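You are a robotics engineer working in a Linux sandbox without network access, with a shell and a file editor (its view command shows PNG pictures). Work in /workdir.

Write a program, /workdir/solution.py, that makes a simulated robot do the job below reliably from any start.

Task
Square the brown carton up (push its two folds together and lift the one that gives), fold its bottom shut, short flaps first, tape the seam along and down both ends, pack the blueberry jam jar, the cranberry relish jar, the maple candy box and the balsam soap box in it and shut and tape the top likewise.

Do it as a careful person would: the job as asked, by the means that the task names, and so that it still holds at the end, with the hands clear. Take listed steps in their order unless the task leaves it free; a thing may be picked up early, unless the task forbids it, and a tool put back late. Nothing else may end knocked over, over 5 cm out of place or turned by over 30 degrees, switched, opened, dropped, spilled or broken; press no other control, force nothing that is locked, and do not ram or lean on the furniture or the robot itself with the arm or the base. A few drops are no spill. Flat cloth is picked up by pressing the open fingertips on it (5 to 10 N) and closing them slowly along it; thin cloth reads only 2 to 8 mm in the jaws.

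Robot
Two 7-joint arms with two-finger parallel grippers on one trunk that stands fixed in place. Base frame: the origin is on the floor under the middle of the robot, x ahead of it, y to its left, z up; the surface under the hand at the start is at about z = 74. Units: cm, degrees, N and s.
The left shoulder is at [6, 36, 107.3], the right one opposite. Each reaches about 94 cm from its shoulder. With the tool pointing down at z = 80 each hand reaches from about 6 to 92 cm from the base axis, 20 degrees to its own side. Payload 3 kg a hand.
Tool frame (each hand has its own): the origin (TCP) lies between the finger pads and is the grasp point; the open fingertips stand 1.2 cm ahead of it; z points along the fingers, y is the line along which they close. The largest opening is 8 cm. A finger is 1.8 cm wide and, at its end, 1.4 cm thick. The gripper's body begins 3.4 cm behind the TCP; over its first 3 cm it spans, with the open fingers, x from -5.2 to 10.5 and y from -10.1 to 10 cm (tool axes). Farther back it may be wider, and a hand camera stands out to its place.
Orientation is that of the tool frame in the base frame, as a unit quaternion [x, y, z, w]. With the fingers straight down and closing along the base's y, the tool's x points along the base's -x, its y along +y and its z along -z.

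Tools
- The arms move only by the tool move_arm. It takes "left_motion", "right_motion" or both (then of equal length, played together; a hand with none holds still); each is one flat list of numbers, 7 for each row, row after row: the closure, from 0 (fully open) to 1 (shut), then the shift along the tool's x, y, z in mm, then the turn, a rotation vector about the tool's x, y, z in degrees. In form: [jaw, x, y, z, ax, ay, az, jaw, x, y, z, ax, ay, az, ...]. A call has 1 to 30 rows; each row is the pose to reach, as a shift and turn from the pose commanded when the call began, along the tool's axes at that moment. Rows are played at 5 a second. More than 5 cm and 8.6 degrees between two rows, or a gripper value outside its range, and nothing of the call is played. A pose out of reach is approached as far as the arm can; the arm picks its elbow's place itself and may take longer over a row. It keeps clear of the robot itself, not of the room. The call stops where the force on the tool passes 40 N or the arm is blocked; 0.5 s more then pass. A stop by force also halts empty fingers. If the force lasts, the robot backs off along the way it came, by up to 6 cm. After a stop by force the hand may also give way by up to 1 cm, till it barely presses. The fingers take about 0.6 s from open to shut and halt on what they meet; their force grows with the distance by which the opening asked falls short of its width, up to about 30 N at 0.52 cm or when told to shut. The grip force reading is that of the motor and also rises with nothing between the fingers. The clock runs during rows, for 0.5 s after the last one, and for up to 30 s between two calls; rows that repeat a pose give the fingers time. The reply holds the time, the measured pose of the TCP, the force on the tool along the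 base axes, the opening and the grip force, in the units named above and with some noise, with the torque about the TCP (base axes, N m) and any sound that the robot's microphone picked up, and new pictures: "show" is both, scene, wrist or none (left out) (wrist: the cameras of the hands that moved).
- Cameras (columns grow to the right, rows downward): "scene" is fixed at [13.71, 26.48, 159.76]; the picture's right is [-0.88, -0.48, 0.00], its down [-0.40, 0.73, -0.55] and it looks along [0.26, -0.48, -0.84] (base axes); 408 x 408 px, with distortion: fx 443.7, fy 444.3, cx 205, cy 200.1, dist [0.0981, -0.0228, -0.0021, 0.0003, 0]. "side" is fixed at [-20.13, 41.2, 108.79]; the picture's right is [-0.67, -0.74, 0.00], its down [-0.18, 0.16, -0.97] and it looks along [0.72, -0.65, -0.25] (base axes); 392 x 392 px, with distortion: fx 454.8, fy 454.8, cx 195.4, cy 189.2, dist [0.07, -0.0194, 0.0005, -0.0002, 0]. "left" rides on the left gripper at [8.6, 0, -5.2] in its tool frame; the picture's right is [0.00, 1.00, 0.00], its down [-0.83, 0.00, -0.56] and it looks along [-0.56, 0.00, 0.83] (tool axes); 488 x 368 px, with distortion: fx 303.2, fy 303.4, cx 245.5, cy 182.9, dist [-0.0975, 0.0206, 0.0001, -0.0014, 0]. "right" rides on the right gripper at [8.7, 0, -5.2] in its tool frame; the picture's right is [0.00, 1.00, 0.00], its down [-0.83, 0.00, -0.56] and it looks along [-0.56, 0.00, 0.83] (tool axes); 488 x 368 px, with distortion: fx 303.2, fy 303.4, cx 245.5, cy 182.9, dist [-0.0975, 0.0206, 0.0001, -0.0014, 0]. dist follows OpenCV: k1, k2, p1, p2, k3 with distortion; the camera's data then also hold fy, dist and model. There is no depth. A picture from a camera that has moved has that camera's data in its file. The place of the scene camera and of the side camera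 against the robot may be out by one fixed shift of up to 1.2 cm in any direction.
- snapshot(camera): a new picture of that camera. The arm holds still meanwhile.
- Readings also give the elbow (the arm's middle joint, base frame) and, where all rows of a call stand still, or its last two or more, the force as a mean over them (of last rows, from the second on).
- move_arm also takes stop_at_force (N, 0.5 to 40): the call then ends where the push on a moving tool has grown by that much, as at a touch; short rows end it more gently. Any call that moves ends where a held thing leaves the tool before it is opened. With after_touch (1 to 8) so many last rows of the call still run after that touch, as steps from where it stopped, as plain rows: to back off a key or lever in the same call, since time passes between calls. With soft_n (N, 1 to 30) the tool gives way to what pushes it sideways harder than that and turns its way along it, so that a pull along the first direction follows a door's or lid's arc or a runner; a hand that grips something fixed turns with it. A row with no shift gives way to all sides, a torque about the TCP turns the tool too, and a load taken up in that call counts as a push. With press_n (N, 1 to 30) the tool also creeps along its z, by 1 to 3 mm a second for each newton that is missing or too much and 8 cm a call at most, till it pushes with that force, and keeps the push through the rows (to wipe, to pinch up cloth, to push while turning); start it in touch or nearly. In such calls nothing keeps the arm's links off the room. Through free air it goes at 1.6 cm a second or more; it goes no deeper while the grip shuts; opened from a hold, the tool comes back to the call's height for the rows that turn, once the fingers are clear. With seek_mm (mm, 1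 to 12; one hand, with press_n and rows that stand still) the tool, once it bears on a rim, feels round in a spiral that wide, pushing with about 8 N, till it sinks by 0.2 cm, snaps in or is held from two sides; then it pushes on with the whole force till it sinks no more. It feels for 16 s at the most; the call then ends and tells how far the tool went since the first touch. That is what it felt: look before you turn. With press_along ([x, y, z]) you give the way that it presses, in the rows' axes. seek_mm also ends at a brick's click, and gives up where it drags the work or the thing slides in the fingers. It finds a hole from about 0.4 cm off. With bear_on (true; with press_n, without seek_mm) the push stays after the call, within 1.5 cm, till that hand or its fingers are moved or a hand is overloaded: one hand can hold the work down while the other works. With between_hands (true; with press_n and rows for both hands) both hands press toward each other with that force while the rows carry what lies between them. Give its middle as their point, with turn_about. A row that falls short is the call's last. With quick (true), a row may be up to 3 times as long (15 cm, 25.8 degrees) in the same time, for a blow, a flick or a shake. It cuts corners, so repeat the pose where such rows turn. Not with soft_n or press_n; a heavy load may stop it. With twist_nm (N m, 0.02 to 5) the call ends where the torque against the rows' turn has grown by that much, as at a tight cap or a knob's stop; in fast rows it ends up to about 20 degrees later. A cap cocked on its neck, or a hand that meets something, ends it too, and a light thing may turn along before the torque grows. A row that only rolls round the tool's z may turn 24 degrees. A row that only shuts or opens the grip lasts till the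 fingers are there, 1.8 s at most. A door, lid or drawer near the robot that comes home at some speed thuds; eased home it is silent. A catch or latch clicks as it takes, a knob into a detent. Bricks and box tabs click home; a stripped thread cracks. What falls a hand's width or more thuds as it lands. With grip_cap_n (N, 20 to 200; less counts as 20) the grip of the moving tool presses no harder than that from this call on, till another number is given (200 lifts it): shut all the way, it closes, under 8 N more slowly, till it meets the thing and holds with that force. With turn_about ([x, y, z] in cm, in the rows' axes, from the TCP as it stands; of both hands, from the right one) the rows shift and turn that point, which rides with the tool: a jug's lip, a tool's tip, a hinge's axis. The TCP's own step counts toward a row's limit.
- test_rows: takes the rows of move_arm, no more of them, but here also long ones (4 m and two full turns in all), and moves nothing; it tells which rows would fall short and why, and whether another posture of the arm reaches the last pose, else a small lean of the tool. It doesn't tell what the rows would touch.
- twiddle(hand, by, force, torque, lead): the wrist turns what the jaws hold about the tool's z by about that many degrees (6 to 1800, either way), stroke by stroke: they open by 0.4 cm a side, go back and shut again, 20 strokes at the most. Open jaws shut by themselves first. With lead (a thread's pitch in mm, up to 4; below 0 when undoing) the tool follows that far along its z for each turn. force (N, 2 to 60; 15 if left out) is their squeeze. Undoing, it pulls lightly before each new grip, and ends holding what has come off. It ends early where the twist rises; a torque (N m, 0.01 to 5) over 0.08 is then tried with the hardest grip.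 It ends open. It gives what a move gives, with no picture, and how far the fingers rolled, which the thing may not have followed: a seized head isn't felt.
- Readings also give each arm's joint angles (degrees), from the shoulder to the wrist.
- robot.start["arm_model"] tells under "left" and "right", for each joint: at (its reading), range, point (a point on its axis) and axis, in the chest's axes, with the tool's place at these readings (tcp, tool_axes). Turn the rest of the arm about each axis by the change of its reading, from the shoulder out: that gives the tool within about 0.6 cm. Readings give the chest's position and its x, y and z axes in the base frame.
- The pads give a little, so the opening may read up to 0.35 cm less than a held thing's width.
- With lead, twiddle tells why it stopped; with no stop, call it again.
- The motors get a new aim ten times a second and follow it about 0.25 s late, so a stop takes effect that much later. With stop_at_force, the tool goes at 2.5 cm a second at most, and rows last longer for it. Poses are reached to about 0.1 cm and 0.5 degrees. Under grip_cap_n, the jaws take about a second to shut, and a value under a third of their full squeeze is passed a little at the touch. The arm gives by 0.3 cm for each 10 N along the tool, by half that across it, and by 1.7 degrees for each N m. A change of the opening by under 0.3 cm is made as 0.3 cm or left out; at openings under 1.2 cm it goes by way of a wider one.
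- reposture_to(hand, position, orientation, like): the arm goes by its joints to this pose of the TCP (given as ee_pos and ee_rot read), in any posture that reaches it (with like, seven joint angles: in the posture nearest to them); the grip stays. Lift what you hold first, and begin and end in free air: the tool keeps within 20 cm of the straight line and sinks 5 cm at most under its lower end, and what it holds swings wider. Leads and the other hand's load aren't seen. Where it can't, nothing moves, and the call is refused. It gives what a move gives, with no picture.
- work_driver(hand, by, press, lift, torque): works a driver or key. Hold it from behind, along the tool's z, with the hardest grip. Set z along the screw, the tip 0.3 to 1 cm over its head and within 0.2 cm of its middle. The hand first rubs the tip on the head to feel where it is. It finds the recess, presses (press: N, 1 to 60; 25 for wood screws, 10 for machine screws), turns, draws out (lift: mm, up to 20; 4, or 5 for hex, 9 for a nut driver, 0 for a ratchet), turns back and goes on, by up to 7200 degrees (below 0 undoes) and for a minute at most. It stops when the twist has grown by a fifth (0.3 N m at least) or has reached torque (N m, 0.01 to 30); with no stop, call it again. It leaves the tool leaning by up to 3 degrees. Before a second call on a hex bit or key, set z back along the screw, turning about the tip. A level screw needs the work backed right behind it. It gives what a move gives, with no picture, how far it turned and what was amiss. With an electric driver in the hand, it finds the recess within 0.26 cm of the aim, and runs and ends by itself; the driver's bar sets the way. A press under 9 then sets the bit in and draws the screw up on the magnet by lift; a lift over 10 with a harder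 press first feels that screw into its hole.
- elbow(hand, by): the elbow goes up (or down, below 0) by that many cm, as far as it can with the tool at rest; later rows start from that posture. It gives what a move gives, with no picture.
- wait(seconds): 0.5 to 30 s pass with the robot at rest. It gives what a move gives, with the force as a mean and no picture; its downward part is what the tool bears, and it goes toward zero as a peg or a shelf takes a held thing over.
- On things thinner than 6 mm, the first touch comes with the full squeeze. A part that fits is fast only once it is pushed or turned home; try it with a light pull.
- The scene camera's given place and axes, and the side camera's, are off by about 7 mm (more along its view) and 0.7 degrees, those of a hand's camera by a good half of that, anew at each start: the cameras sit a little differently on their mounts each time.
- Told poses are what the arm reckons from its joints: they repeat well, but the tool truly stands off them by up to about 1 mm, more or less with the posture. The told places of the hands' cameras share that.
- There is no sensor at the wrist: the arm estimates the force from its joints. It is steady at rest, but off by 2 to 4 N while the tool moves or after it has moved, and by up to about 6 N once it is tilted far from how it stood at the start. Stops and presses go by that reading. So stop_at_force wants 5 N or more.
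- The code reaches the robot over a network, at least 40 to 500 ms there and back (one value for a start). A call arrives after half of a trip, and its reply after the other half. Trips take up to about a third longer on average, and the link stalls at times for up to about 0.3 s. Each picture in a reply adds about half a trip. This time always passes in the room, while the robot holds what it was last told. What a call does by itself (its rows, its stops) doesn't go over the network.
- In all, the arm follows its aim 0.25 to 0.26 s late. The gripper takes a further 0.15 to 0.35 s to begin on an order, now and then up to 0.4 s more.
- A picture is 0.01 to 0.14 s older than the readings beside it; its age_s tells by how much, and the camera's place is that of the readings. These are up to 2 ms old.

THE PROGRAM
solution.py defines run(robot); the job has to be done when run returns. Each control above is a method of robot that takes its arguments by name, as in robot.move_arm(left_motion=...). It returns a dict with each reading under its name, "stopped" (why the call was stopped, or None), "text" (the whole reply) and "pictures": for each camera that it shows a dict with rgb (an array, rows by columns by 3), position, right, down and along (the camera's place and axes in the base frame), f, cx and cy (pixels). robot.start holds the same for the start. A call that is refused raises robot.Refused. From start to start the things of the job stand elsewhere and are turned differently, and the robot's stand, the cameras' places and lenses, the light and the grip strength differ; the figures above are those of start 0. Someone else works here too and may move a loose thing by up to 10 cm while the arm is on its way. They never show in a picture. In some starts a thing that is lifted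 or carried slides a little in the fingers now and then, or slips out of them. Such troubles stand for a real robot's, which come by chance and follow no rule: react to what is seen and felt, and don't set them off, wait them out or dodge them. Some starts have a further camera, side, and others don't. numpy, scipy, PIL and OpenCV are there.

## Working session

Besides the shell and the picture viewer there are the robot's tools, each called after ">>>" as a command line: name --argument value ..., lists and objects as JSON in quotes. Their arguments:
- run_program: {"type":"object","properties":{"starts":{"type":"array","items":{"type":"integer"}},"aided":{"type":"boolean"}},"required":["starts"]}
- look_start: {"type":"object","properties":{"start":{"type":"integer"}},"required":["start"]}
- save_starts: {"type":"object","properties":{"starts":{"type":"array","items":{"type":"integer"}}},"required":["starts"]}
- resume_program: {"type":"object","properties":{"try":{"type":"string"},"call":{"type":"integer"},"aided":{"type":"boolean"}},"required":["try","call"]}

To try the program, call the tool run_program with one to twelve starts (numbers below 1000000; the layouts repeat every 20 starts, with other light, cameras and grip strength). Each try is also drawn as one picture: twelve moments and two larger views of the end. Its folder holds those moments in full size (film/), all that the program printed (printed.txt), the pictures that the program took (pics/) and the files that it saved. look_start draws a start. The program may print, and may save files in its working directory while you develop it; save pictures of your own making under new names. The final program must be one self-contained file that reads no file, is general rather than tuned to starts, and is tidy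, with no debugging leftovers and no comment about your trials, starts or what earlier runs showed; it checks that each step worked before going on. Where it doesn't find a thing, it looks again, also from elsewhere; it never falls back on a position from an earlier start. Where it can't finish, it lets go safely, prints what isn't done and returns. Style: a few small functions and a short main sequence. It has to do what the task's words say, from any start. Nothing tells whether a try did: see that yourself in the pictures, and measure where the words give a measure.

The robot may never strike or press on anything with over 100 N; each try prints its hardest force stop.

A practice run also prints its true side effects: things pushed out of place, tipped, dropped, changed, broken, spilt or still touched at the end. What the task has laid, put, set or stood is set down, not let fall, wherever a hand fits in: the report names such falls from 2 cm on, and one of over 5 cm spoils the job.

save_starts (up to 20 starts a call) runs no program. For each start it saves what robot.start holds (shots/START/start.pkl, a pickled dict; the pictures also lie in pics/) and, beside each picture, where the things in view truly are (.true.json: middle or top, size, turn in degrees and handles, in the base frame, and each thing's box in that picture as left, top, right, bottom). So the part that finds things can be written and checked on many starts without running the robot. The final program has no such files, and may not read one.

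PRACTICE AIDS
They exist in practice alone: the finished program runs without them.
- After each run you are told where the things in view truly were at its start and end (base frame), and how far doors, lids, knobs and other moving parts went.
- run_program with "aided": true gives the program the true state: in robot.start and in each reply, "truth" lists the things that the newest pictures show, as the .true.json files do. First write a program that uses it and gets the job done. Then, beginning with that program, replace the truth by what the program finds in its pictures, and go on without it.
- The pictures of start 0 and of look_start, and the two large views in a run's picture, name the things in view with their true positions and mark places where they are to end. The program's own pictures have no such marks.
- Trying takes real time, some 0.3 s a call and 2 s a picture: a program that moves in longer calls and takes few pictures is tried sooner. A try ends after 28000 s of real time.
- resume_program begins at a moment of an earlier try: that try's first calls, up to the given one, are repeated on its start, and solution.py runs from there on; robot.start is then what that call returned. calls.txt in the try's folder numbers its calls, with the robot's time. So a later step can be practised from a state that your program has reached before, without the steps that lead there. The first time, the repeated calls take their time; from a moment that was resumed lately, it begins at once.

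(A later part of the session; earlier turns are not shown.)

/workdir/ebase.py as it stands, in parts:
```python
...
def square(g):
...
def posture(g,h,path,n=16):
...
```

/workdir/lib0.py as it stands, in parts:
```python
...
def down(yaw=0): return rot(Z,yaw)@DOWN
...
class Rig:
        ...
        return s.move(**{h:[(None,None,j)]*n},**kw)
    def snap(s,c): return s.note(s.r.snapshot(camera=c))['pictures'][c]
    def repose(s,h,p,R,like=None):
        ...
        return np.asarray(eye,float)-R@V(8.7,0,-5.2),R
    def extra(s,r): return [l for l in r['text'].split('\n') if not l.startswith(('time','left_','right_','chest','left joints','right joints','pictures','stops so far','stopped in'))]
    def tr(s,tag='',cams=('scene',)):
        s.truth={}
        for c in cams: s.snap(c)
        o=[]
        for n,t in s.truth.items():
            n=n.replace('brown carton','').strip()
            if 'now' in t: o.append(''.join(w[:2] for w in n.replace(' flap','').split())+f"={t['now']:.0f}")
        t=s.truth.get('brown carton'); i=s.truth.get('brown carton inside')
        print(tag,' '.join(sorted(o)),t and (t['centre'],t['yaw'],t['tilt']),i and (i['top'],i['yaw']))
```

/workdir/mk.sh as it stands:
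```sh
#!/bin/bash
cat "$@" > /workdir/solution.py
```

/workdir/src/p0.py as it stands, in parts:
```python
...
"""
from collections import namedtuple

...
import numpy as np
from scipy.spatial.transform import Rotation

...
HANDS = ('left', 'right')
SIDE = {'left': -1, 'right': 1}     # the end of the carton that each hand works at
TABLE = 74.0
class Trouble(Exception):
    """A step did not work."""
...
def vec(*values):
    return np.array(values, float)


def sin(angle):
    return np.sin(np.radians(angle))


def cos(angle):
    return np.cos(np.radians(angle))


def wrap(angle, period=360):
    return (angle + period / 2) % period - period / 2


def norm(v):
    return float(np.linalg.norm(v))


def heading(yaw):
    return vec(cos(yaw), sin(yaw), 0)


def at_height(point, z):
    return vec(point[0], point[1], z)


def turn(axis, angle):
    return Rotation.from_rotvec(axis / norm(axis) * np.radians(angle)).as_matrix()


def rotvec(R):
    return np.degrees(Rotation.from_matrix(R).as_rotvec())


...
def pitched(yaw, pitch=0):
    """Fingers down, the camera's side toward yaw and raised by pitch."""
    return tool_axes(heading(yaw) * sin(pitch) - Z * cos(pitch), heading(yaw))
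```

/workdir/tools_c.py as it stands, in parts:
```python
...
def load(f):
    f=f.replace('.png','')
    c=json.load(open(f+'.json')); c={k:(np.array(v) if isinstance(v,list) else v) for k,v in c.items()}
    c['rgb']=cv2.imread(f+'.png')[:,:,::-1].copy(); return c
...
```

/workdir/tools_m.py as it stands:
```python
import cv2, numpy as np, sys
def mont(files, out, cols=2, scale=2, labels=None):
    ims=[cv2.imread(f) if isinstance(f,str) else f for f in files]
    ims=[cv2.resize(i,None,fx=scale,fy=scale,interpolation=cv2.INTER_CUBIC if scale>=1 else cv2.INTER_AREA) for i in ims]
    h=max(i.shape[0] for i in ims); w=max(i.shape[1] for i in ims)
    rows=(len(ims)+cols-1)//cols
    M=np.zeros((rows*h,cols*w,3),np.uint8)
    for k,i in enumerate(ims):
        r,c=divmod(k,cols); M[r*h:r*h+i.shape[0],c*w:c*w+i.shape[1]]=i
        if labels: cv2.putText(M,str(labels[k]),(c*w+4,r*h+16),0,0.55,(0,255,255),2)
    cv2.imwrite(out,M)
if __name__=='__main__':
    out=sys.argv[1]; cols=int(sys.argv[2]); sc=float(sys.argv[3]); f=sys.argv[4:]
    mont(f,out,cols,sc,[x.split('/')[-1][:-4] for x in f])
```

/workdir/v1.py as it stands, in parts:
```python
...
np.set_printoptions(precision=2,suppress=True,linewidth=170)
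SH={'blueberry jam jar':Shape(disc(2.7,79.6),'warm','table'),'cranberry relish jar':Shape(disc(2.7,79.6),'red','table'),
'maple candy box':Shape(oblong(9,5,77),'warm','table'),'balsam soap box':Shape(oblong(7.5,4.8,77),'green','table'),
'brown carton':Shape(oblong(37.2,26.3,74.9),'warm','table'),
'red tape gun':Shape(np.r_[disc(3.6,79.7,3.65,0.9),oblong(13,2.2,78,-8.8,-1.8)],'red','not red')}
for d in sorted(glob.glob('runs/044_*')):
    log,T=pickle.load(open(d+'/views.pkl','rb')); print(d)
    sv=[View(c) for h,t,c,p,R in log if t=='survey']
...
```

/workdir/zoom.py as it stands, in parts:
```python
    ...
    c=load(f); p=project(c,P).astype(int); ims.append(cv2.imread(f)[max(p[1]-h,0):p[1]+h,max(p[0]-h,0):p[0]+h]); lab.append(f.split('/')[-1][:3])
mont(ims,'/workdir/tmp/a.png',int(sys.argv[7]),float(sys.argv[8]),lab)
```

```bash
cd /workdir; cat > src/p1.py <<'E'

# ---------------------------------------------------------------- vision

class View:
    """A picture with its camera and its colour masks."""

    def __init__(self, picture, gains, offset):
        self.axes = np.column_stack([picture[k] for k in ('right', 'down', 'along')])
        self.eye = vec(*picture['position']) + self.axes @ offset
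        self.focal = vec(picture['f'], picture['fy'])
        self.middle = vec(picture['cx'], picture['cy'])
        self.dist = vec(*picture['dist'])
        rgb = cv2.GaussianBlur((picture['rgb'] * gains / 255).astype(np.float32), (0, 0), 0.8)
        hue, sat, self.light = cv2.split(cv2.cvtColor(rgb, cv2.COLOR_RGB2HSV))
        hue = (hue + 60) % 360 - 60
        masks = {'warm': (hue > 11) & (hue < 80) & (sat > 0.05),
                 'red': (hue > -35) & (hue < 14) & (sat > 0.22),
                 'green': (hue > 65) & (hue < 182) & (sat > 0.1)}
        masks = {k: cv2.morphologyEx(m.astype(np.float32), cv2.MORPH_CLOSE, np.ones((5, 5)))
                 for k, m in masks.items()}
        masks.update({'not ' + k: 1 - m for k, m in masks.items()})
        masks['table'] = ((hue > 178) & (hue < 280) & (sat > 0.06) & (self.light > 0.12)).astype(np.float32)
        self.masks = {k: cv2.GaussianBlur(m, (0, 0), 1.5) for k, m in masks.items()}

    def pixels(self, points):
        local = (points - self.eye) @ self.axes
        flat = np.clip(local[..., :2] / np.maximum(local[..., 2:], 1e-3), -1.5, 1.5)
        x, y = flat[..., 0], flat[..., 1]
        k1, k2, p1, p2, k3 = self.dist
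        r = x * x + y * y
        gain = 1 + r * (k1 + r * (k2 + r * k3))
        bent = np.stack([x * gain + 2 * p1 * x * y + p2 * (r + 2 * x * x),
                         y * gain + 2 * p2 * x * y + p1 * (r + 2 * y * y)], -1)
        return (bent * self.focal + self.middle).astype(np.float32)

    def sample(self, image, points):
        """The image's values at a table of points in space; 0 outside the picture."""
        return cv2.remap(image, self.pixels(points), None, cv2.INTER_LINEAR)


def white_balance(picture):
    """Colour gains that take most of a camera's cast out, judged by the blue table top."""
    rgb = cv2.blur(picture['rgb'], (5, 5)).reshape(-1, 3) + 1.0
    rgb = rgb[rgb.max(1) > 60]
    blue = rgb[:, 2] / rgb[:, 0]
    table = np.median(rgb[blue > np.quantile(blue, 0.7)], 0)
    return (vec(0.8, 1, 1.22) * table[1] / table) ** 0.6


# An outline has rows of x, y, z and the outward normal's x, y, in the thing's own frame.
Shape = namedtuple('Shape', 'outline colour around')


def disc(radius, z, x=0, y=0):
    return np.array([(x + radius * cos(a), y + radius * sin(a), z, cos(a), sin(a)) for a in range(0, 360, 15)])


def oblong(length, width, z, x=0, y=0):
    ends = [(x + s * length / 2, y + k * width, z, s, 0) for s in (-1, 1) for k in np.linspace(-0.4, 0.4, 7)]
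    sides = [(x + k * length, y + s * width / 2, z, 0, s) for s in (-1, 1) for k in np.linspace(-0.44, 0.44, 9)]
    return np.array(ends + sides)


def placed(points, places):
    """Points of a thing in the base frame, for each place (x, y, yaw, shear)."""
    x, y, yaw, shear = np.atleast_2d(places).T[:, :, None]
    u = np.stack([cos(yaw), sin(yaw), 0 * yaw], -1)
    v = np.stack([-sin(yaw + shear), cos(yaw + shear), 0 * yaw], -1)
    return np.stack([x, y, 0 * x], -1) + u * points[:, :1] + v * points[:, 1:2] + Z * points[:, 2:3]


def match(views, shape, places, margin=0.5):
    """For each place, the share of the outline that has the thing's colour inside and its surroundings' outside."""
    points, step = shape.outline[:, :3], np.c_[shape.outline[:, 3:], np.zeros(len(shape.outline))] * margin
    inside, outside = placed(points - step, places), placed(points + step, places)
    seen = [v.sample(v.masks[shape.colour], inside) * v.sample(v.masks[shape.around], outside) for v in views]
    return np.max(seen, 0).mean(1)


def fit(views, shape, guess, spread, taken=()):
    """The place within about spread of guess, and off the taken ones, that matches best, and its match."""
    random = np.random.default_rng(0)
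    size = np.abs(shape.outline[:, :2]).max()
    places = guess + random.uniform(-1, 1, (12000, 4)) * spread
    for margin in np.geomspace(min(size / 3, 3), 0.25, 10):
        score = match(views, shape, places, margin)
        for other in taken:
            score[np.hypot(*(places - other)[:, :2].T) < 4.5] = 0
        best = places[np.argsort(-score)[:40]]
        scatter = np.minimum(spread, vec(1, 1, 60 / size, 60 / size) * margin)
        places = best.repeat(25, 0) + random.normal(size=(1000, 4)) * scatter * random.random((1000, 1)) ** 2
    return best[0], match(views, shape, best[0])[0]

E
cat > src/p2.py <<'E'

# ---------------------------------------------------------------- the arms

# A pose of a tool; what is left out stays as it is.
Pose = namedtuple('Pose', 'p R jaw', defaults=(None, None, None))
CAMERA = vec(8.65, 0, -5.2)         # a wrist camera's place in its tool's frame
ELBOW_UP = {'left': (20, 15, 10, 115, 0, 65, 0), 'right': (-20, -15, -10, 115, 0, 65, 0)}


def raised(pose, by):
    return pose._replace(p=pose.p + Z * by)


def azimuth(hand, point):
    """The direction from the hand's shoulder to a point."""
    return np.degrees(np.arctan2(point[1] + 36 * SIDE[hand], point[0] - 6))


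def camera_at(eye, yaw=180, pitch=34):
    """The pose that puts the wrist camera at eye; with this pitch it looks straight down."""
    R = pitched(yaw, pitch)
    return Pose(eye - R @ CAMERA, R, 0)


class Rig:
    """Moves the two tools through poses in the base frame and takes pictures with them."""

    def __init__(self, robot):
        self.robot, self.state = robot, robot.start
        self.aim = {h: self.measured(h, 0) for h in HANDS}
        self.gains, self.offset = {}, {h: np.zeros(3) for h in HANDS}
        self.heard = ''

    def measured(self, hand, jaw):
        return Pose(vec(*self.state[hand + '_ee_pos']), Rotation.from_quat(self.state[hand + '_ee_rot']).as_matrix(), jaw)

    def force(self, hand):
        return vec(*self.state[hand + '_contact_force'])

    def opening(self, hand):
        return self.state[hand + '_opening']

    def rows(self, ways, step, swing):
        """Cuts the hands' ways into rows of at most step cm and swing degrees, in time with each other."""
        rows = {h: [self.aim[h]] for h in ways}
        for goals in zip_longest(*ways.values(), fillvalue=Pose()):
            legs = {h: (rows[h][-1], Pose(*(a if b is None else b for a, b in zip(rows[h][-1], goal))))
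                    for h, goal in zip(ways, goals)}
            count = 1 + int(max(max(norm(b.p - a.p) / step, norm(rotvec(a.R.T @ b.R)) / swing) for a, b in legs.values()))
            for h, (a, b) in legs.items():
                spin = Rotation.from_matrix(a.R.T @ b.R).as_rotvec()
                rows[h] += [Pose(a.p + (b.p - a.p) * k, a.R @ Rotation.from_rotvec(spin * k).as_matrix(),
                                 a.jaw + (b.jaw - a.jaw) * k) for k in np.arange(1, count + 1) / count]
        return {h: r[1:] for h, r in rows.items()}

    def play(self, rows, options):
        """Plays up to 30 rows. Returns why they were not carried out in full, or None."""
        motions = {}
        for h, poses in rows.items():
            p, R, _ = self.aim[h]
            motions[h + '_motion'] = [float(v) for q in poses for v in (q.jaw, *(R.T @ (q.p - p) * 10), *rotvec(R.T @ q.R))]
        self.state = self.robot.move_arm(**motions, **options)
        self.aim.update({h: poses[-1] for h, poses in rows.items()})
        lines = self.state['text'].split('\n')
        self.heard += ' '.join(line for line in lines if line.startswith('heard')) + ' '
        problem = self.state['stopped']
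        for h in HANDS:
            now = self.measured(h, self.aim[h].jaw)
            short = [line for line in lines if line.startswith(h + ' hand out of reach')]
            if short and (norm(now.p - self.aim[h].p) > 1 or norm(rotvec(now.R.T @ self.aim[h].R)) > 5):
                problem = problem or short[0]
            if short or (self.state['stopped'] and (h in rows or 'measured' in self.state['stopped'])):
                self.aim[h] = now
        return problem

    def attempt(self, ways, step=3.5, swing=8, **options):
        """Moves the hands along their ways. Returns why they did not get to the end, or None."""
        rows = self.rows(ways, step, swing)
        for first in range(0, len(rows[next(iter(ways))]), 30):
            problem = self.play({h: r[first:first + 30] for h, r in rows.items()}, options)
            if problem:
                return problem

    def move(self, ways, **options):
        problem = self.attempt(ways, **options)
        if problem:
            raise Trouble(problem)

    def go(self, hand, *way, **options):
        self.move({hand: way}, **options)

    def both(self, way, **options):
        """Moves both hands, each along way(hand)."""
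        self.move({h: way(h) for h in HANDS}, **options)

    def here(self, hand, shift):
        return Pose(self.aim[hand].p + shift)

    def jaws(self, hands, jaw, force=200):
        for h in hands:
            self.aim[h] = self.aim[h]._replace(jaw=jaw)
        self.move({h: [Pose()] * 6 for h in hands}, grip_cap_n=force)

    def wait(self, seconds):
        self.state = self.robot.wait(seconds=seconds)

    def swing(self, hand, pose, like=None):
        """Takes a hand through free air to a pose, by its joints and into a good posture."""
        try:
            self.state = self.robot.reposture_to(hand=hand, position=pose.p.tolist(), like=list(like or ELBOW_UP[hand]),
                                                 orientation=Rotation.from_matrix(pose.R).as_quat().tolist())
        except self.robot.Refused as why:
            raise Trouble(why)
        self.aim[hand] = self.measured(hand, self.aim[hand].jaw)
        if self.state['stopped']:
            raise Trouble(self.state['stopped'])

    def rest(self, *hands):
        """Lifts hands over all things and puts them aside."""
        self.move({h: [Pose(at_height(self.aim[h].p, max(self.aim[h].p[2], 107)))] for h in hands}, step=4.5)
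        for h in hands:
            self.swing(h, Pose(vec(46, {'left': 22, 'right': -56}[h], 110), pitched(180)))

    def view(self, hand):
        picture = self.robot.snapshot(camera=hand)['pictures'][hand]
        if hand not in self.gains:
            self.gains[hand] = white_balance(picture)
        return View(picture, self.gains[hand], self.offset[hand])

    def look(self, hand, eye, yaw=180, pitch=34):
        """A picture from eye, or from as near to it as the arm gets."""
        self.attempt({hand: [camera_at(eye, yaw, pitch)]}, step=4.5)
        return self.view(hand)

E
sed -i 's/^from collections import namedtuple/from collections import namedtuple\nfrom itertools import zip_longest/' src/p0.py
python3 - <<'E'
s=open('/workdir/src/p0.py').read()
s=s.replace("from scipy.spatial.transform","from scipy import ndimage\nfrom scipy.spatial.transform")
s+='''
class Frame:
    """A carton's frame: s runs along it from its left end to its right, v across it away from the robot."""

    def __init__(self, place, z):
        self.place, self.z = place, z
        self.u, self.t = heading(place[2]), heading(place[2] + 90)

    def at(self, s, v, z=0):
        return at_height(self.place, self.z + z) + self.u * s + self.t * v

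'''
open('/workdir/src/p0.py','w').write(s)
E
cat > src/p3.py <<'E'

# ---------------------------------------------------------------- the things on the table

# discs (x, y, radius) cover a thing's footprint; width is where it is gripped.
Thing = namedtuple('Thing', 'shape discs top length width hand')
GUN = 'tape gun'
THINGS = {
    GUN: Thing(Shape(np.r_[disc(3.6, 79.7, 3.65, 0.9), oblong(13, 2.2, 78, -8.8, -1.8)], 'red', 'not red'),
               [(3.65, 0.9, 5.4), (13, -4, 2.6), (-14, -1.8, 1.6), (-10, -1.8, 1.6), (-5, -1.8, 1.6)], 79.8, 30.7, 2.2, 'right'),
    'maple candy box': Thing(Shape(oblong(9, 5, 77), 'warm', 'table'), [(-2.2, 0, 3), (2.2, 0, 3)], 77, 9, 5, 'left'),
    'balsam soap box': Thing(Shape(oblong(7.5, 4.8, 77), 'green', 'table'), [(-1.5, 0, 2.9), (1.5, 0, 2.9)], 77, 7.5, 4.8, 'left'),
    'cranberry relish jar': Thing(Shape(disc(2.7, 79.6), 'red', 'table'), [(0, 0, 2.7)], 79.6, 5.2, 5.2, 'left'),
    'blueberry jam jar': Thing(Shape(disc(2.7, 79.6), 'warm', 'table'), [(0, 0, 2.7)], 79.6, 5.2, 5.2, 'left'),
}
SHEET = Shape(oblong(37.2, 26.3, 74.9), 'warm', 'table')
ANYWHERE = vec(52, -15, 0, 0), vec(30, 58, 180, 0)
NEARBY = vec(13, 13, 180, 0)
# The table's plane in cells of 1 cm.
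CELLS = np.stack(np.meshgrid(np.arange(10., 95), np.arange(-90., 55), [TABLE], indexing='ij'), -1)[:, :, 0]


def cells_under(place, first, last, half_width):
    frame = Frame(place, TABLE)
    s, v = ((CELLS - frame.at(0, 0)) @ axis for axis in (frame.u, frame.t))
    return (s > first) & (s < last) & (abs(v) < half_width)


def cells_near(name, place, margin):
    discs = np.array(THINGS[name].discs)
    gaps = np.linalg.norm((CELLS[:, :, None] - placed(discs, place)[0])[..., :2], axis=-1) - discs[:, 2]
    return gaps.min(-1) < margin


def room(cells, name, places):
    """How far a thing at each of these places stays from the marked cells."""
    discs = np.array(THINGS[name].discs)
    index = np.moveaxis(placed(discs, places) - CELLS[0, 0], -1, 0)[:2]
    return (ndimage.map_coordinates(ndimage.distance_transform_edt(~cells), index, order=1) - discs[:, 2]).min(1)


def survey(rig, hands=HANDS):
    """Pictures of the whole table."""
    views = []
    for x, pitch in ((44, 34), (54, 14)):
        rig.attempt({h: [camera_at(vec(x, {'left': 10, 'right': -44}[h], 120), 180, pitch)] for h in hands}, step=4.5)
        views += [rig.view(h) for h in hands]
    return views


def find_sheet(views, guess, spread):
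    """The flat carton's place, with the slots of its upper layer toward its left end, or None."""
    place, score = fit(views, SHEET, guess, spread)
    grid = np.array([(s, v, 74.8) for v in (-11, -9, -7, 7, 9, 11) for s in np.arange(-5, -2, 0.1)])
    dark = []
    for flip in (0, 180):
        light = [v.sample(v.light, placed(grid, place + vec(0, 0, flip, 0))).reshape(6, -1) for v in views]
        dark.append(np.median(np.vstack([1 - (a.min(1) + 0.01) / (np.median(a, 1) + 0.01) for a in light]), 1).max())
    place[2] = wrap(place[2] + 180 * np.argmax(dark) + 90) - 90
    return place if score > 0.45 else None


class Scene:
    """Where the things stand and which cells of the table are free."""

    def __init__(self, rig):
        rig.rest(*HANDS)
        views = survey(rig)
        self.places, self.held = {}, None
        self.sheet = find_sheet(views, *ANYWHERE)
        if self.sheet is None:
            views += [rig.look(h, vec(50, -18 * SIDE[h] - 10, 126), 150) for h in HANDS]
            self.sheet = find_sheet(views, *ANYWHERE)
        if self.sheet is None:
            raise Trouble('the flat carton is not in sight')
        for name in THINGS:
            self.search(rig, name, views)
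        self.gun_home = self.places[GUN]
        bare = np.max([v.sample(v.masks['table'], CELLS) for v in views], 0) > 0.5
        bare |= cells_under(self.sheet, -19, 19, 13.5) & (bare.sum(1) > 25)[:, None]
        self.edge = CELLS[np.flatnonzero(bare[:45].sum(1) < 30).max(initial=0), 0, 0] + 0.5
        for name, place in self.places.items():
            bare |= cells_near(name, place, 2.5)
        self.free = ndimage.binary_closing(bare, iterations=2) & (CELLS[..., 0] > self.edge)

    def others(self, name):
        return {other: place for other, place in self.places.items() if other != name}

    def search(self, rig, name, views=()):
        """Finds a thing anywhere on the table, from new viewpoints where these views do not show it."""
        hand = THINGS[name].hand
        for eye in (None, vec(46, 20, 118), vec(62, 4, 118), vec(38, 0, 118), vec(60, 26, 118)):
            if eye is not None:
                eye = eye if hand == 'left' else vec(eye[0], -eye[1] - 36, eye[2])
                views = [rig.look(hand, eye, azimuth(hand, eye) + 120)]
            if views:
                place, score = fit(views, THINGS[name].shape, *ANYWHERE, self.others(name).values())
                if score > 0.6:
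                    self.places[name] = place
                    return
        raise Trouble(f'the {name} is not in sight')

    def inspect(self, rig, name, bearing=100):
        """Looks straight down at a thing, following it if it has been moved. Returns the view."""
        thing = THINGS[name]
        for _ in range(5):
            guess = self.places[name]
            eye = at_height(guess, 105)
            view = rig.look(thing.hand, eye, azimuth(thing.hand, eye) + bearing)
            place, score = fit([view], thing.shape, guess, NEARBY, self.others(name).values())
            if score < 0.6:
                self.search(rig, name)
                continue
            self.places[name] = place
            if norm((place - guess)[:2]) < 3:
                return view
        raise Trouble(f'the {name} is not to be made out')

    def calibrate(self, rig, name):
        """Finds how far a wrist camera is out sideways, by seeing one thing from two directions."""
        hand = THINGS[name].hand
        for _ in range(3):
            seen = [(self.inspect(rig, name, bearing).axes[:2, :2], self.places[name][:2]) for bearing in (140, 60)]
            error = np.linalg.solve(seen[0][0] - seen[1][0], seen[0][1] - seen[1][1])
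            if norm(error) < 1.3:
                rig.offset[hand][:2] -= error
                self.places[name][:2] -= seen[1][0] @ error
                return
        raise Trouble(f'the {hand} camera sees the {name} in two places')


# ---------------------------------------------------------------- taking and setting down

def grasps(name, place, to_pack):
    """Ways to grip a thing. Goods for packing are held so that the hand need not go deep into the carton."""
    thing = THINGS[name]
    if name == GUN:
        return [Pose(Frame(place, 76.7).at(-4.5, -1.8), pitched(place[2] + 180, -15), 0.4)]
    if 'jar' in name:
        return [Pose(at_height(place, 79.8), pitched(azimuth('left', place) + a, 18), 0) for a in (80, 50, 110, 20, 140)]
    yaws = sorted((place[2], place[2] + 180), key=lambda yaw: abs(wrap(yaw - azimuth('left', place) - 125)))
    back, pitch = (thing.length / 2 - 0.7, 35) if to_pack else (0, 0)
    return [Pose(at_height(place, 76.9) - heading(yaw) * back, pitched(yaw, pitch), 1 - (thing.width + 1.7) / 8) for yaw in yaws]


def clearance(scene, name, grasp):
    """How far the hand's low parts stay from the other things, counted up to 1 cm."""
    finger = 4 * (1 - grasp.jaw) + 0.7
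    parts = [(0, -finger, 1.2, 1), (0, finger, 1.2, 1), (-4.4, 0, -3.4, 1.6), (-1.5, -7.5, -3.7, 2.5), (-1.5, 7.5, -3.7, 2.5)]
    gaps = [1]
    for other, place in scene.others(name).items():
        for *local, radius in parts:
            point = grasp.p + grasp.R @ local
            if point[2] < THINGS[other].top + 0.8:
                discs = np.array(THINGS[other].discs)
                gaps.append(min(np.linalg.norm((placed(discs, place)[0] - point)[:, :2], axis=1) - discs[:, 2]) - radius)
    return min(gaps)


def holds(rig, name):
    return abs(rig.opening(THINGS[name].hand) - THINGS[name].width) < 0.55


def take(rig, scene, name, to_pack=False):
    """Grips a thing and lifts it a little. Returns the pose in which it was gripped."""
    thing, hand = THINGS[name], THINGS[name].hand
    failures = 0
    for _ in range(6):
        scene.inspect(rig, name)
        options = sorted(grasps(name, scene.places[name], to_pack), key=lambda g: -round(clearance(scene, name, g), 1))
        grasp = options[failures % len(options)]
        if rig.attempt({hand: [raised(grasp, 14), raised(grasp, 7)]}):
            failures += 1
        elif match([rig.view(hand)], thing.shape, scene.places[name])[0] > 0.25:
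            if rig.attempt({hand: [grasp]}, step=1, stop_at_force=14):
                failures += 1
            else:
                rig.jaws([hand], 1, 200 if name == GUN else 20)
                if holds(rig, name) and not rig.attempt({hand: [Pose(grasp.p + Z * 2)]}, step=1) and holds(rig, name):
                    scene.held = name
                    return grasp
                rig.attempt({hand: [Pose(grasp.p)]}, step=1, stop_at_force=8)
                rig.jaws([hand], grasp.jaw)
        rig.attempt({hand: [rig.here(hand, Z * 9)]})
    raise Trouble(f'the {name} could not be gripped')


def set_down(rig, scene, pose):
    """Lowers what is held to a pose, or till it bears on something, and lets go."""
    hand = THINGS[scene.held].hand
    rig.go(hand, Pose(pose.p + Z * 1.5, pose.R), step=2.5)
    rig.attempt({hand: [Pose(pose.p)]}, step=0.4, stop_at_force=8)
    rig.jaws([hand], pose.jaw)
    scene.held = None
    rig.go(hand, rig.here(hand, Z * 4), Pose(at_height(pose.p, 97)), step=2.5)


def shifted(grasp, old, new):
    """A grasp after its thing has gone from one place to another."""
    spin = turn(Z, new[2] - old[2])
    return Pose(at_height(new, 0) + spin @ (grasp.p - at_height(old, 0)), spin @ grasp.R, grasp.jaw)


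def spare_place(scene, name, zone):
    """The nearest place for a thing that is on the table, out of the zone and roomy."""
    hand, old = THINGS[name].hand, scene.places[name]
    places = np.c_[CELLS[..., :2].reshape(-1, 2), np.tile(old[2:], (CELLS[..., 0].size, 1))]
    reach = np.hypot(places[:, 0] - 6, places[:, 1] + 36 * SIDE[hand])
    good = (reach > 40) & (reach < 72) & (room(~scene.free, name, places) > 1.5) & (room(zone, name, places) > 1)
    crowd = np.any([cells_near(other, place, 0) for other, place in scene.others(name).items()], 0)
    cost = np.hypot(*(places - old)[:, :2].T) + 8 * np.maximum(0, 5.5 - room(crowd, name, places))
    good &= room(crowd, name, places) > 2.5
    if not good.any():
        raise Trouble(f'there is no room to put the {name} aside')
    return places[good][cost[good].argmin()]


def put_aside(rig, scene, name, zone):
    for _ in range(3):
        if room(zone, name, scene.places[name])[0] > 0:
            return
        grasp = take(rig, scene, name)
        place = spare_place(scene, name, zone)
        goal = shifted(grasp, scene.places[name], place)
        hand = THINGS[name].hand
        if rig.attempt({hand: [Pose(grasp.p + Z * 7.5), Pose(goal.p + Z * 7.5)]}, step=2.5) or not holds(rig, name):
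            raise Trouble(f'the {name} was lost on the way')
        set_down(rig, scene, goal)
        scene.places[name] = place

E
cat > src/p4.py <<'E'

# ---------------------------------------------------------------- setting the carton up

LYING = Shape(oblong(22.7, 26.3, 89.6), 'warm', 'not warm')     # squared, on its side
STANDING = Shape(oblong(22.7, 15.7, 100.2), 'warm', 'not warm')     # on end, all flaps straight


def work_place(scene):
    """Where both arms reach the standing carton well, clear of the table's edge and of the tape gun's home."""
    x = np.clip(scene.edge + 20, 42.5, 44)
    if scene.edge + 12 > x:
        return vec(scene.edge + 9, max(-34, scene.gun_home[1] + 24), -90, 0)
    return vec(x, max(-26, scene.gun_home[1] + 24), -112, 0)


def sheet_route(scene):
    """Places through which the flat carton slides to where it is squared, short of what stands behind it."""
    gun = np.array(THINGS[GUN].discs)
    y = (placed(gun, scene.places[GUN])[0, :, 1] + gun[:, 2]).max() + 27
    goal = vec(max(46, scene.edge + 13), max(y, -27) if y < -14 else -23, -96, 0)
    behind = ~scene.free & (CELLS[..., 0] > max(scene.sheet[0], scene.edge + 25))
    route = []
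    for k in np.linspace(0, 1, 13)[1:]:
        place = scene.sheet + (goal - scene.sheet) * vec(k, k ** 0.7, k ** 1.5, 0)
        while (cells_under(place, -19.5, 19.5, 14) & behind).any() and place[0] > scene.edge + 8:
            place[0] -= 0.5
        route.append(place)
    return route


def clear_room(rig, scene, route):
    """Puts aside what the carton or the hands would run into."""
    zone = np.any([cells_under(place, -19, 19, 13.5) for place in route], 0)
    put_aside(rig, scene, GUN, zone | cells_under(route[-1], 0, 26, 6))
    zone |= cells_under(route[-1], -34, 0, 6) | cells_under(route[-1], -26, 0, 13)
    zone |= cells_under(work_place(scene), -22, 22, 17) | cells_under(work_place(scene), -33, 0, 11)
    for name in sorted(scene.others(GUN), key=lambda n: -scene.places[n][1]):
        put_aside(rig, scene, name, zone)


def view_sheet(rig, scene):
    rig.rest('left')
    for _ in range(3):
        eye = at_height(scene.sheet, 118) + X
        place = find_sheet([rig.look('right', eye, azimuth('right', eye) + 150)], scene.sheet, vec(12, 12, 35, 0))
        if place is None:
            rig.rest('right')
            place = find_sheet(survey(rig), *ANYWHERE)
            rig.rest('left')
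        if place is None:
            break
        moved, scene.sheet = norm((place - scene.sheet)[:2]), place
        if moved < 3:
            return
    raise Trouble('the flat carton is not in sight')


def drag_pose(place, hand, height):
    s, v = {'left': (-8, 0), 'right': (14, 6)}[hand]
    return Pose(Frame(place, 75.9).at(s, v, height), pitched(place[2] + 180), 0.15)


def bring_sheet(rig, scene):
    """Slides the flat carton, with both hands pressing on it, to where it is squared."""
    route = sheet_route(scene)
    for _ in range(4):
        clear_room(rig, scene, route)
        view_sheet(rig, scene)
        route = sheet_route(scene)
        if (abs(scene.sheet - route[-1]) < vec(1.5, 1.5, 5, 1)).all():
            return
        clear_room(rig, scene, route)
        rig.both(lambda h: [drag_pose(scene.sheet, h, 14), drag_pose(scene.sheet, h, 1.5)])
        rig.both(lambda h: [drag_pose(scene.sheet, h, -0.45)] * 2, step=0.6)
        rig.both(lambda h: [drag_pose(place, h, -0.45) for place in route], step=1.2, swing=4)
        rig.both(lambda h: [drag_pose(route[-1], h, 2), drag_pose(route[-1], h, 16)])
        scene.sheet = route[-1]
    raise Trouble('the flat carton does not slide into place')


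def left_fold_pose(sheet, angle, squeeze, lean):
    """The left fingertips against the lower fold, while the wall there stands at angle."""
    R = turn(sheet.t, -lean) @ pitched(sheet.place[2] + 180)
    height = 1.8 * sin(lean) - 0.1      # of the fingers' edge over the hinge
    if height > 0.35 * cos(angle):
        s = (height * cos(angle) - 0.35) / sin(angle)
    else:
        s = min(0, (0.35 * cos(angle) - height) * sin(lean) / cos(lean) - 0.35 * sin(angle))
    return Pose(sheet.at(-18.5 + squeeze + s, 0, height + 0.35) - R @ vec(-0.9, 0, 1.2), R, 0.15)


def right_fold_pose(sheet, angle, squeeze, press=0):
    """The right fingertips in the notch of the fold that rises, while its wall stands at angle."""
    R = turn(sheet.t, 6) @ pitched(sheet.place[2] + 180)
    z = 0.35 + 15 * sin(angle) + max(0, -0.35 * cos(angle)) - press
    return Pose(sheet.at(3.5 + 15 * cos(angle) - squeeze, 0, z) - R @ vec(0.9, 0, 1.2), R, 0.15)


def open_sheet(rig, sheet):
    """Pushes the two folds together, lifts the one that gives, and bends it past square since it springs back."""
    def follow(steps, step):
        rig.move({'left': [left_fold_pose(sheet, angle, squeeze, lean) for angle, squeeze, lean, _ in steps],
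                  'right': [right_fold_pose(sheet, angle, squeeze, press) for angle, squeeze, _, press in steps]}, step=step)

    rig.move({'left': [raised(left_fold_pose(sheet, 2, -1, 3), 12)], 'right': [raised(right_fold_pose(sheet, 2, -1), 12)]})
    follow([(2, -1, 3, 0)], 2)
    follow([(2, 1, 3, 0)] * 3, 0.5)
    follow([(10, 0.9, 3, 0), (15, 0.6, 3, 0), (20, 0.4, 3, 0), (20, 0.4, 3, 0)], 0.6)
    follow([(30, 0.3, 3, 0), (40, 0.2, 8, 0.05), (50, 0.15, 17, 0.1), (60, 0.15, 24, 0.1), (70, 0.1, 30, 0.15),
            (80, 0.1, 30, 0.15), (88, 0.1, 30, 0.15)], 0.8)
    rig.go('left', rig.here('left', Z * 2 - sheet.u * 1.5), rig.here('left', Z * 14 - sheet.u * 5), step=1.5)
    rig.go('right', *[right_fold_pose(sheet, angle, 0, 0.35) for angle in range(90, 136, 5)], step=0.9)
    rig.wait(8)
    rig.go('right', *[right_fold_pose(sheet, angle, 0, 0.1) for angle in range(130, 84, -5)], step=0.9)
    rig.go('right', rig.here('right', Z + sheet.u * 2), rig.here('right', Z * 8 + sheet.u * 6), step=1.5)


def locate(rig, shape, guess, shear=0, good=0.6):
    """The carton's place, seen from straight above it, or None if it has not this shape."""
    z = min(shape.outline[0, 2] + 36, 131)
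    for shift in (vec(0, 0, 0), vec(-3, 3, 0), vec(2, -3, 2)):
        eye = at_height(guess, z) + shift
        place, score = fit([rig.look('right', eye, azimuth('right', eye) + 150)], shape, guess, vec(12, 12, 30, shear))
        if score > good:
            if norm(place[:2] - eye[:2]) < 5.5:
                return place
            guess = place


def square_up(rig, scene):
    """Returns the place of the squared carton, which still lies on its side."""
    for _ in range(3):
        bring_sheet(rig, scene)
        sheet = Frame(scene.sheet, TABLE)
        try:
            open_sheet(rig, sheet)
        except Trouble as why:
            print('squaring is tried again:', why)
            rig.both(lambda h: [rig.here(h, Z + sheet.u * SIDE[h] * 2), rig.here(h, Z * 16 + sheet.u * SIDE[h] * 5)])
        rig.rest('left')
        place = locate(rig, LYING, vec(*sheet.at(-6.2, 0)[:2], scene.sheet[2], 0), good=0.55)
        if place is not None:
            return place
    raise Trouble('the carton does not open')


def stand_up(rig, scene, lying):
    """Takes the carton by a short bottom flap and stands it bottom up. Returns where it should be."""
    box, goal = Frame(lying, TABLE), work_place(scene)
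    middle = box.at(-0.3, 0, 7.85)
    grip = Pose(box.at(-11.5, -11.8, 12.3), pitched(lying[2] + 90, 60), 0.65)
    end = vec(max(goal[0], scene.edge + 12), middle[1], 0)

    def tipped(angle, lift):
        spin = turn(box.u, -angle)
        centre = at_height(middle + (end - middle) * angle / 90, TABLE + 7.85 * cos(angle) + 13.2 * sin(angle) + lift)
        return Pose(centre + spin @ (grip.p - middle), spin @ grip.R)

    before = grip._replace(p=grip.p - grip.R[:, 2] * 5)
    rig.rest('right')
    rig.swing('left', raised(before, 10), (25, 17, 54, 135, -88, 72, -45))
    rig.go('left', before)
    rig.go('left', grip, step=1)
    rig.jaws(['left'], 1)
    if rig.opening('left') < 0.15:
        raise Trouble('the flap was missed')
    rig.go('left', *[tipped(angle, 0.4) for angle in range(0, 91, 10)], tipped(90, 0), step=1.5, swing=5)
    rig.jaws(['left'], 0.7)
    rig.go('left', rig.here('left', -rig.aim['left'].R[:, 2] * 6))
    rig.rest('left')
    return vec(end[0], end[1], lying[2] + 8, -16)


def pinch_pose(place, hand, z, jaw=None):
    """A hand over the middle of a short flap of the standing carton."""
    across = heading(place[2] + place[3])
    return Pose(Frame(place, z).at(11 * SIDE[hand], 0) + across * 0.17 * SIDE[hand], pitched(place[2] + place[3] - 90), jaw)


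def true_up(rig, scene, guess):
    """Carries the standing carton by its short flaps to the work place and makes its corners square."""
    goal = work_place(scene)
    for _ in range(4):
        place = locate(rig, STANDING, guess, shear=25)
        if place is None:
            raise Trouble('the carton does not stand on end')
        if (abs(place - goal) < vec(1.5, 2, 5, 2)).all():
            return place
        rig.both(lambda h: [pinch_pose(place, h, 109, 0.55), pinch_pose(place, h, 103)])
        rig.both(lambda h: [pinch_pose(place, h, 98.3)], step=1, stop_at_force=12)
        rig.jaws(HANDS, 1)
        beyond = goal - vec(0, 0, 0, np.clip(place[3] * 0.5 + np.sign(place[3]) * 5, -14, 14))
        way = [place + (beyond - place) * k for k in np.linspace(0, 1, 6)] + [beyond, goal]
        rig.both(lambda h: [pinch_pose(p, h, 98.8) for p in way] + [pinch_pose(goal, h, 98.3)], step=1.5, swing=5)
        rig.jaws(HANDS, 0.55)
        rig.both(lambda h: [rig.here(h, Z * 6)])
        rig.rest('left')
        guess = goal
    raise Trouble('the carton does not stay square')

E
cat > src/dev.py <<'E'

# ---- dev hooks
import pickle, base64, zlib, traceback
np.set_printoptions(precision=2, suppress=True, linewidth=200)
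TRUTH = {}; CALLS = [0]; RIG = []
class Spy:
    def __init__(s, r): s.r = r; s.start = r.start; s.Refused = r.Refused; s.note(r.start)
    def note(s, x):
        for t in x.get('truth') or []: TRUTH[t['name']] = t
    def __getattr__(s, n):
        def f(**kw):
            x = getattr(s.r, n)(**kw); CALLS[0] += 1; s.note(x)
            ex = [l for l in x['text'].split('\n') if not l.startswith(('time','left_','right_','chest','left joints','right joints','pictures','stops so far','stopped in','heard: rip'))] if n != 'snapshot' else []
            if x.get('stopped'): ex.append(x['stopped'].split(';')[0])
            if ex: print(f'  !{CALLS[0]} {n}', ' / '.join(ex).replace('approached as far as the arm can', '')[:200])
            return x
        return f
def say(tag=''):
    g = RIG[0]; l = g.state
    print(f"#{CALLS[0]} {tag} t={l['time']:.0f}", *[f"| {h[0]} {g.measured(h,0).p.round(1)} F{g.force(h).round(0)} o{l[h+'_opening']:.1f} {[round(v) for v in l[h+'_joint angles']]}" for h in HANDS])
def carton():
    o = [''.join(w[:2] for w in n.replace('brown carton ', '').replace(' flap', '').split()) + f"={t['now']:.0f}" for n, t in TRUTH.items() if 'now' in t and abs(t['now']) > 2.5]
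    t = TRUTH.get('brown carton'); i = TRUTH.get('brown carton inside')
    return ' '.join(sorted(o)) + f" {t and (t['centre'], t['yaw'], t['tilt'])} {i and (i['top'], i['yaw'])}"
def spy(name, after):
    f = globals()[name]
    def g(*a, **k):
        r = f(*a, **k); after(r, *a); return r
    globals()[name] = g
def truth_of(name):
    t = TRUTH.get('red tape gun' if name == GUN else name); return t and (t['centre'][:2], t['yaw'])
_fit = fit; LAST = [0]
def fit(*a, **k):
    r = _fit(*a, **k); LAST[0] = r[1]; return r
spy('take', lambda r, rig, sc, n, *a: print(f'#{CALLS[0]} took', n, sc.places[n], truth_of(n), 'o', rig.opening(THINGS[n].hand)))
spy('locate', lambda r, *a: print(f'#{CALLS[0]} locate', r, round(float(LAST[0]), 2), carton()))
spy('view_sheet', lambda r, rig, sc: print(f'#{CALLS[0]} sheet', Frame(sc.sheet, 0).at(-7.5, 0)[:2], sc.sheet[2].round(1), round(float(LAST[0]), 2), truth_of('brown carton')))
def keep(tag, *state):
    rig = RIG[0]; say('KEEP ' + tag)
    pickle.dump((CALLS[0], rig.aim, rig.gains, rig.offset, [vars(s) if isinstance(s, Scene) else s for s in state]), open(f'keep_{tag}.pkl', 'wb')) if 0 else None
    d = dict(calls=CALLS[0], aim={h: tuple(a) for h, a in rig.aim.items()}, gains=rig.gains, offset=rig.offset, scene=vars(state[0]), rest=state[1:])
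    open(f'keep_{tag}.txt', 'w').write(base64.b64encode(zlib.compress(pickle.dumps(d))).decode())
def restore(robot, blob):
    d = pickle.loads(zlib.decompress(base64.b64decode(blob))); rig = begin(robot); CALLS[0] = d['calls']
    rig.aim = {h: Pose(*a) for h, a in d['aim'].items()}; rig.gains = d['gains']; rig.offset = d['offset']
    sc = Scene.__new__(Scene); sc.__dict__.update(d['scene']); return (rig, sc, *d['rest'])
def begin(robot):
    RIG.append(Rig(Spy(robot))); return RIG[0]
E
sed -i '/pickle.dump((CALLS/d' src/dev.py
cat > src/t1.py <<'E'
def run(robot):
    rig = begin(robot)
    try:
        scene = Scene(rig); print('edge', scene.edge, 'work', work_place(scene), {h: g for h, g in rig.gains.items()})
        cv2.imwrite('free.png', scene.free.astype(np.uint8) * 255)
        scene.calibrate(rig, GUN)
        scene.calibrate(rig, min(scene.others(GUN), key=lambda n: norm(scene.places[n][:2] - (45, 15))))
        print(rig.offset); keep('scene', scene)
        lying = square_up(rig, scene); keep('lying', scene, lying)
        guess = stand_up(rig, scene, lying); keep('stood', scene, guess)
        place = true_up(rig, scene, guess); keep('true', scene, place)
    except Trouble:
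        print(traceback.format_exc()[-900:]); say('END')
E
./mk.sh src/p[0-4].py src/dev.py src/t1.py; python3 -c "import solution"
```

```text
(no output)
```

```bash
cd /workdir; cat > v2.py <<'E'
import pickle,glob,time
exec(''.join(open(f'src/p{i}.py').read() for i in range(5)))
from tools_m import mont
np.set_printoptions(precision=1,suppress=True,linewidth=170)
class R:
    def rest(s,*a): pass
    def look(s,*a): return VS[0]
def survey(rig): return VS
ims=[]
for d in sorted(glob.glob('runs/044_*')):
    log,T=pickle.load(open(d+'/views.pkl','rb'))
    G={h:white_balance(c) for h,t,c,p,_ in log if t=='survey'}
    VS=[View(c,G[h],np.zeros(3)) for h,t,c,p,_ in log if t in('survey','A','B','gun')]
    t0=time.time()
    try: sc=Scene(R())
    except Trouble as e: print(d,e); continue
    route=sheet_route(sc); zones={}
    im=np.dstack([sc.free*120]*3).astype(np.uint8); moved=[]
    def put_aside(rig,scene,name,zone):
        im[...,2 if name==GUN else 0]|=(zone*100).astype(np.uint8)
        im[cells_near(name,scene.places[name],0)]=(0,255,255)
        if room(zone,name,scene.places[name])[0]<=0:
            try: scene.places[name]=spare_place(scene,name,zone); moved.append(name[:4]); im[cells_near(name,scene.places[name],0)]=(0,255,0)
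            except Trouble as e: print(e)
    err=[norm(sc.places[n][:2]-T['red tape gun' if n==GUN else n]['centre'][:2]) for n in THINGS]
    clear_room(None,sc,route)
    print(d[-2:],G['left'],'edge',sc.edge,sc.sheet[:3],T['brown carton']['yaw'],route[-1][:3],work_place(sc)[:3],moved,np.array(err),round(time.time()-t0))
    ims.append(cv2.resize(im[::-1,::-1],None,fx=2.5,fy=2.5,interpolation=0))
mont(ims,'tmp/a.png',4,1)
E
python3 v2.py
```

```text
15 [1. 1. 1.] edge 26.5 [ 50.8 -22.1 -68.4] -69.0 [ 46.  -16.5 -96. ] [  44.  -26. -112.] ['blue', 'mapl'] [0.6 0.1 0.1 0.4 0.3] 7
20 [1. 1. 1.] edge 21.5 [ 42.6 -26.5 -89.7] -90.0 [ 46.  -25.4 -96. ] [  42.5  -26.  -112. ] ['cran', 'mapl', 'blue'] [0.2 0.8 0.6 0.7 1.1] 7
23 [1. 1. 1.] edge 21.5 [ 36.6 -27.  -92.7] -93.0 [ 46.  -25.4 -96. ] [  42.5  -26.  -112. ] ['mapl', 'blue'] [0.3 0.2 0.2 0.1 0.2] 6
24 [1. 1. 1.] edge 21.5 [  39.2  -18.4 -100.1] -101.0 [ 46. -15. -96.] [  42.5  -25.1 -112. ] ['blue', 'mapl'] [0.2 0.6 0.8 0.9 0.7] 7
runs/044_start26 the maple candy box is not in sight
28 [1. 1. 1.] edge 26.5 [ 43.3 -22.2 -79.6] -80.0 [ 46.  -15.6 -96. ] [  44.  -26. -112.] ['bals', 'cran', 'mapl', 'blue'] [0.4 0.8 0.8 0.8 0.8] 6
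29 [1. 1. 1.] edge 22.5 [ 46.7 -11.8 -10.5] -11.0 [ 46. -23. -96.] [  42.5  -13.2 -112. ] ['tape', 'blue', 'mapl', 'cran'] [ 0.4  0.6  0.6 73.1  0.4] 7
runs/044_start31 the maple candy box is not in sight
33 [1. 1. 1.] edge 26.5 [ 45.8 -36.5 -62. ] -62.0 [ 46. -27. -96.] [  44.  -26. -112.] ['bals', 'blue', 'mapl'] [0.5 0.1 0.1 0.3 1.2] 7
39 [0.9 1.  1.1] edge 31.5 [  52.6  -33.3 -100.4] -100.0 [ 46. -27. -96.] [  44.  -26. -112.] ['bals', 'cran', 'mapl', 'blue'] [0.3 0.8 0.8 0.7 0.9] 7
```

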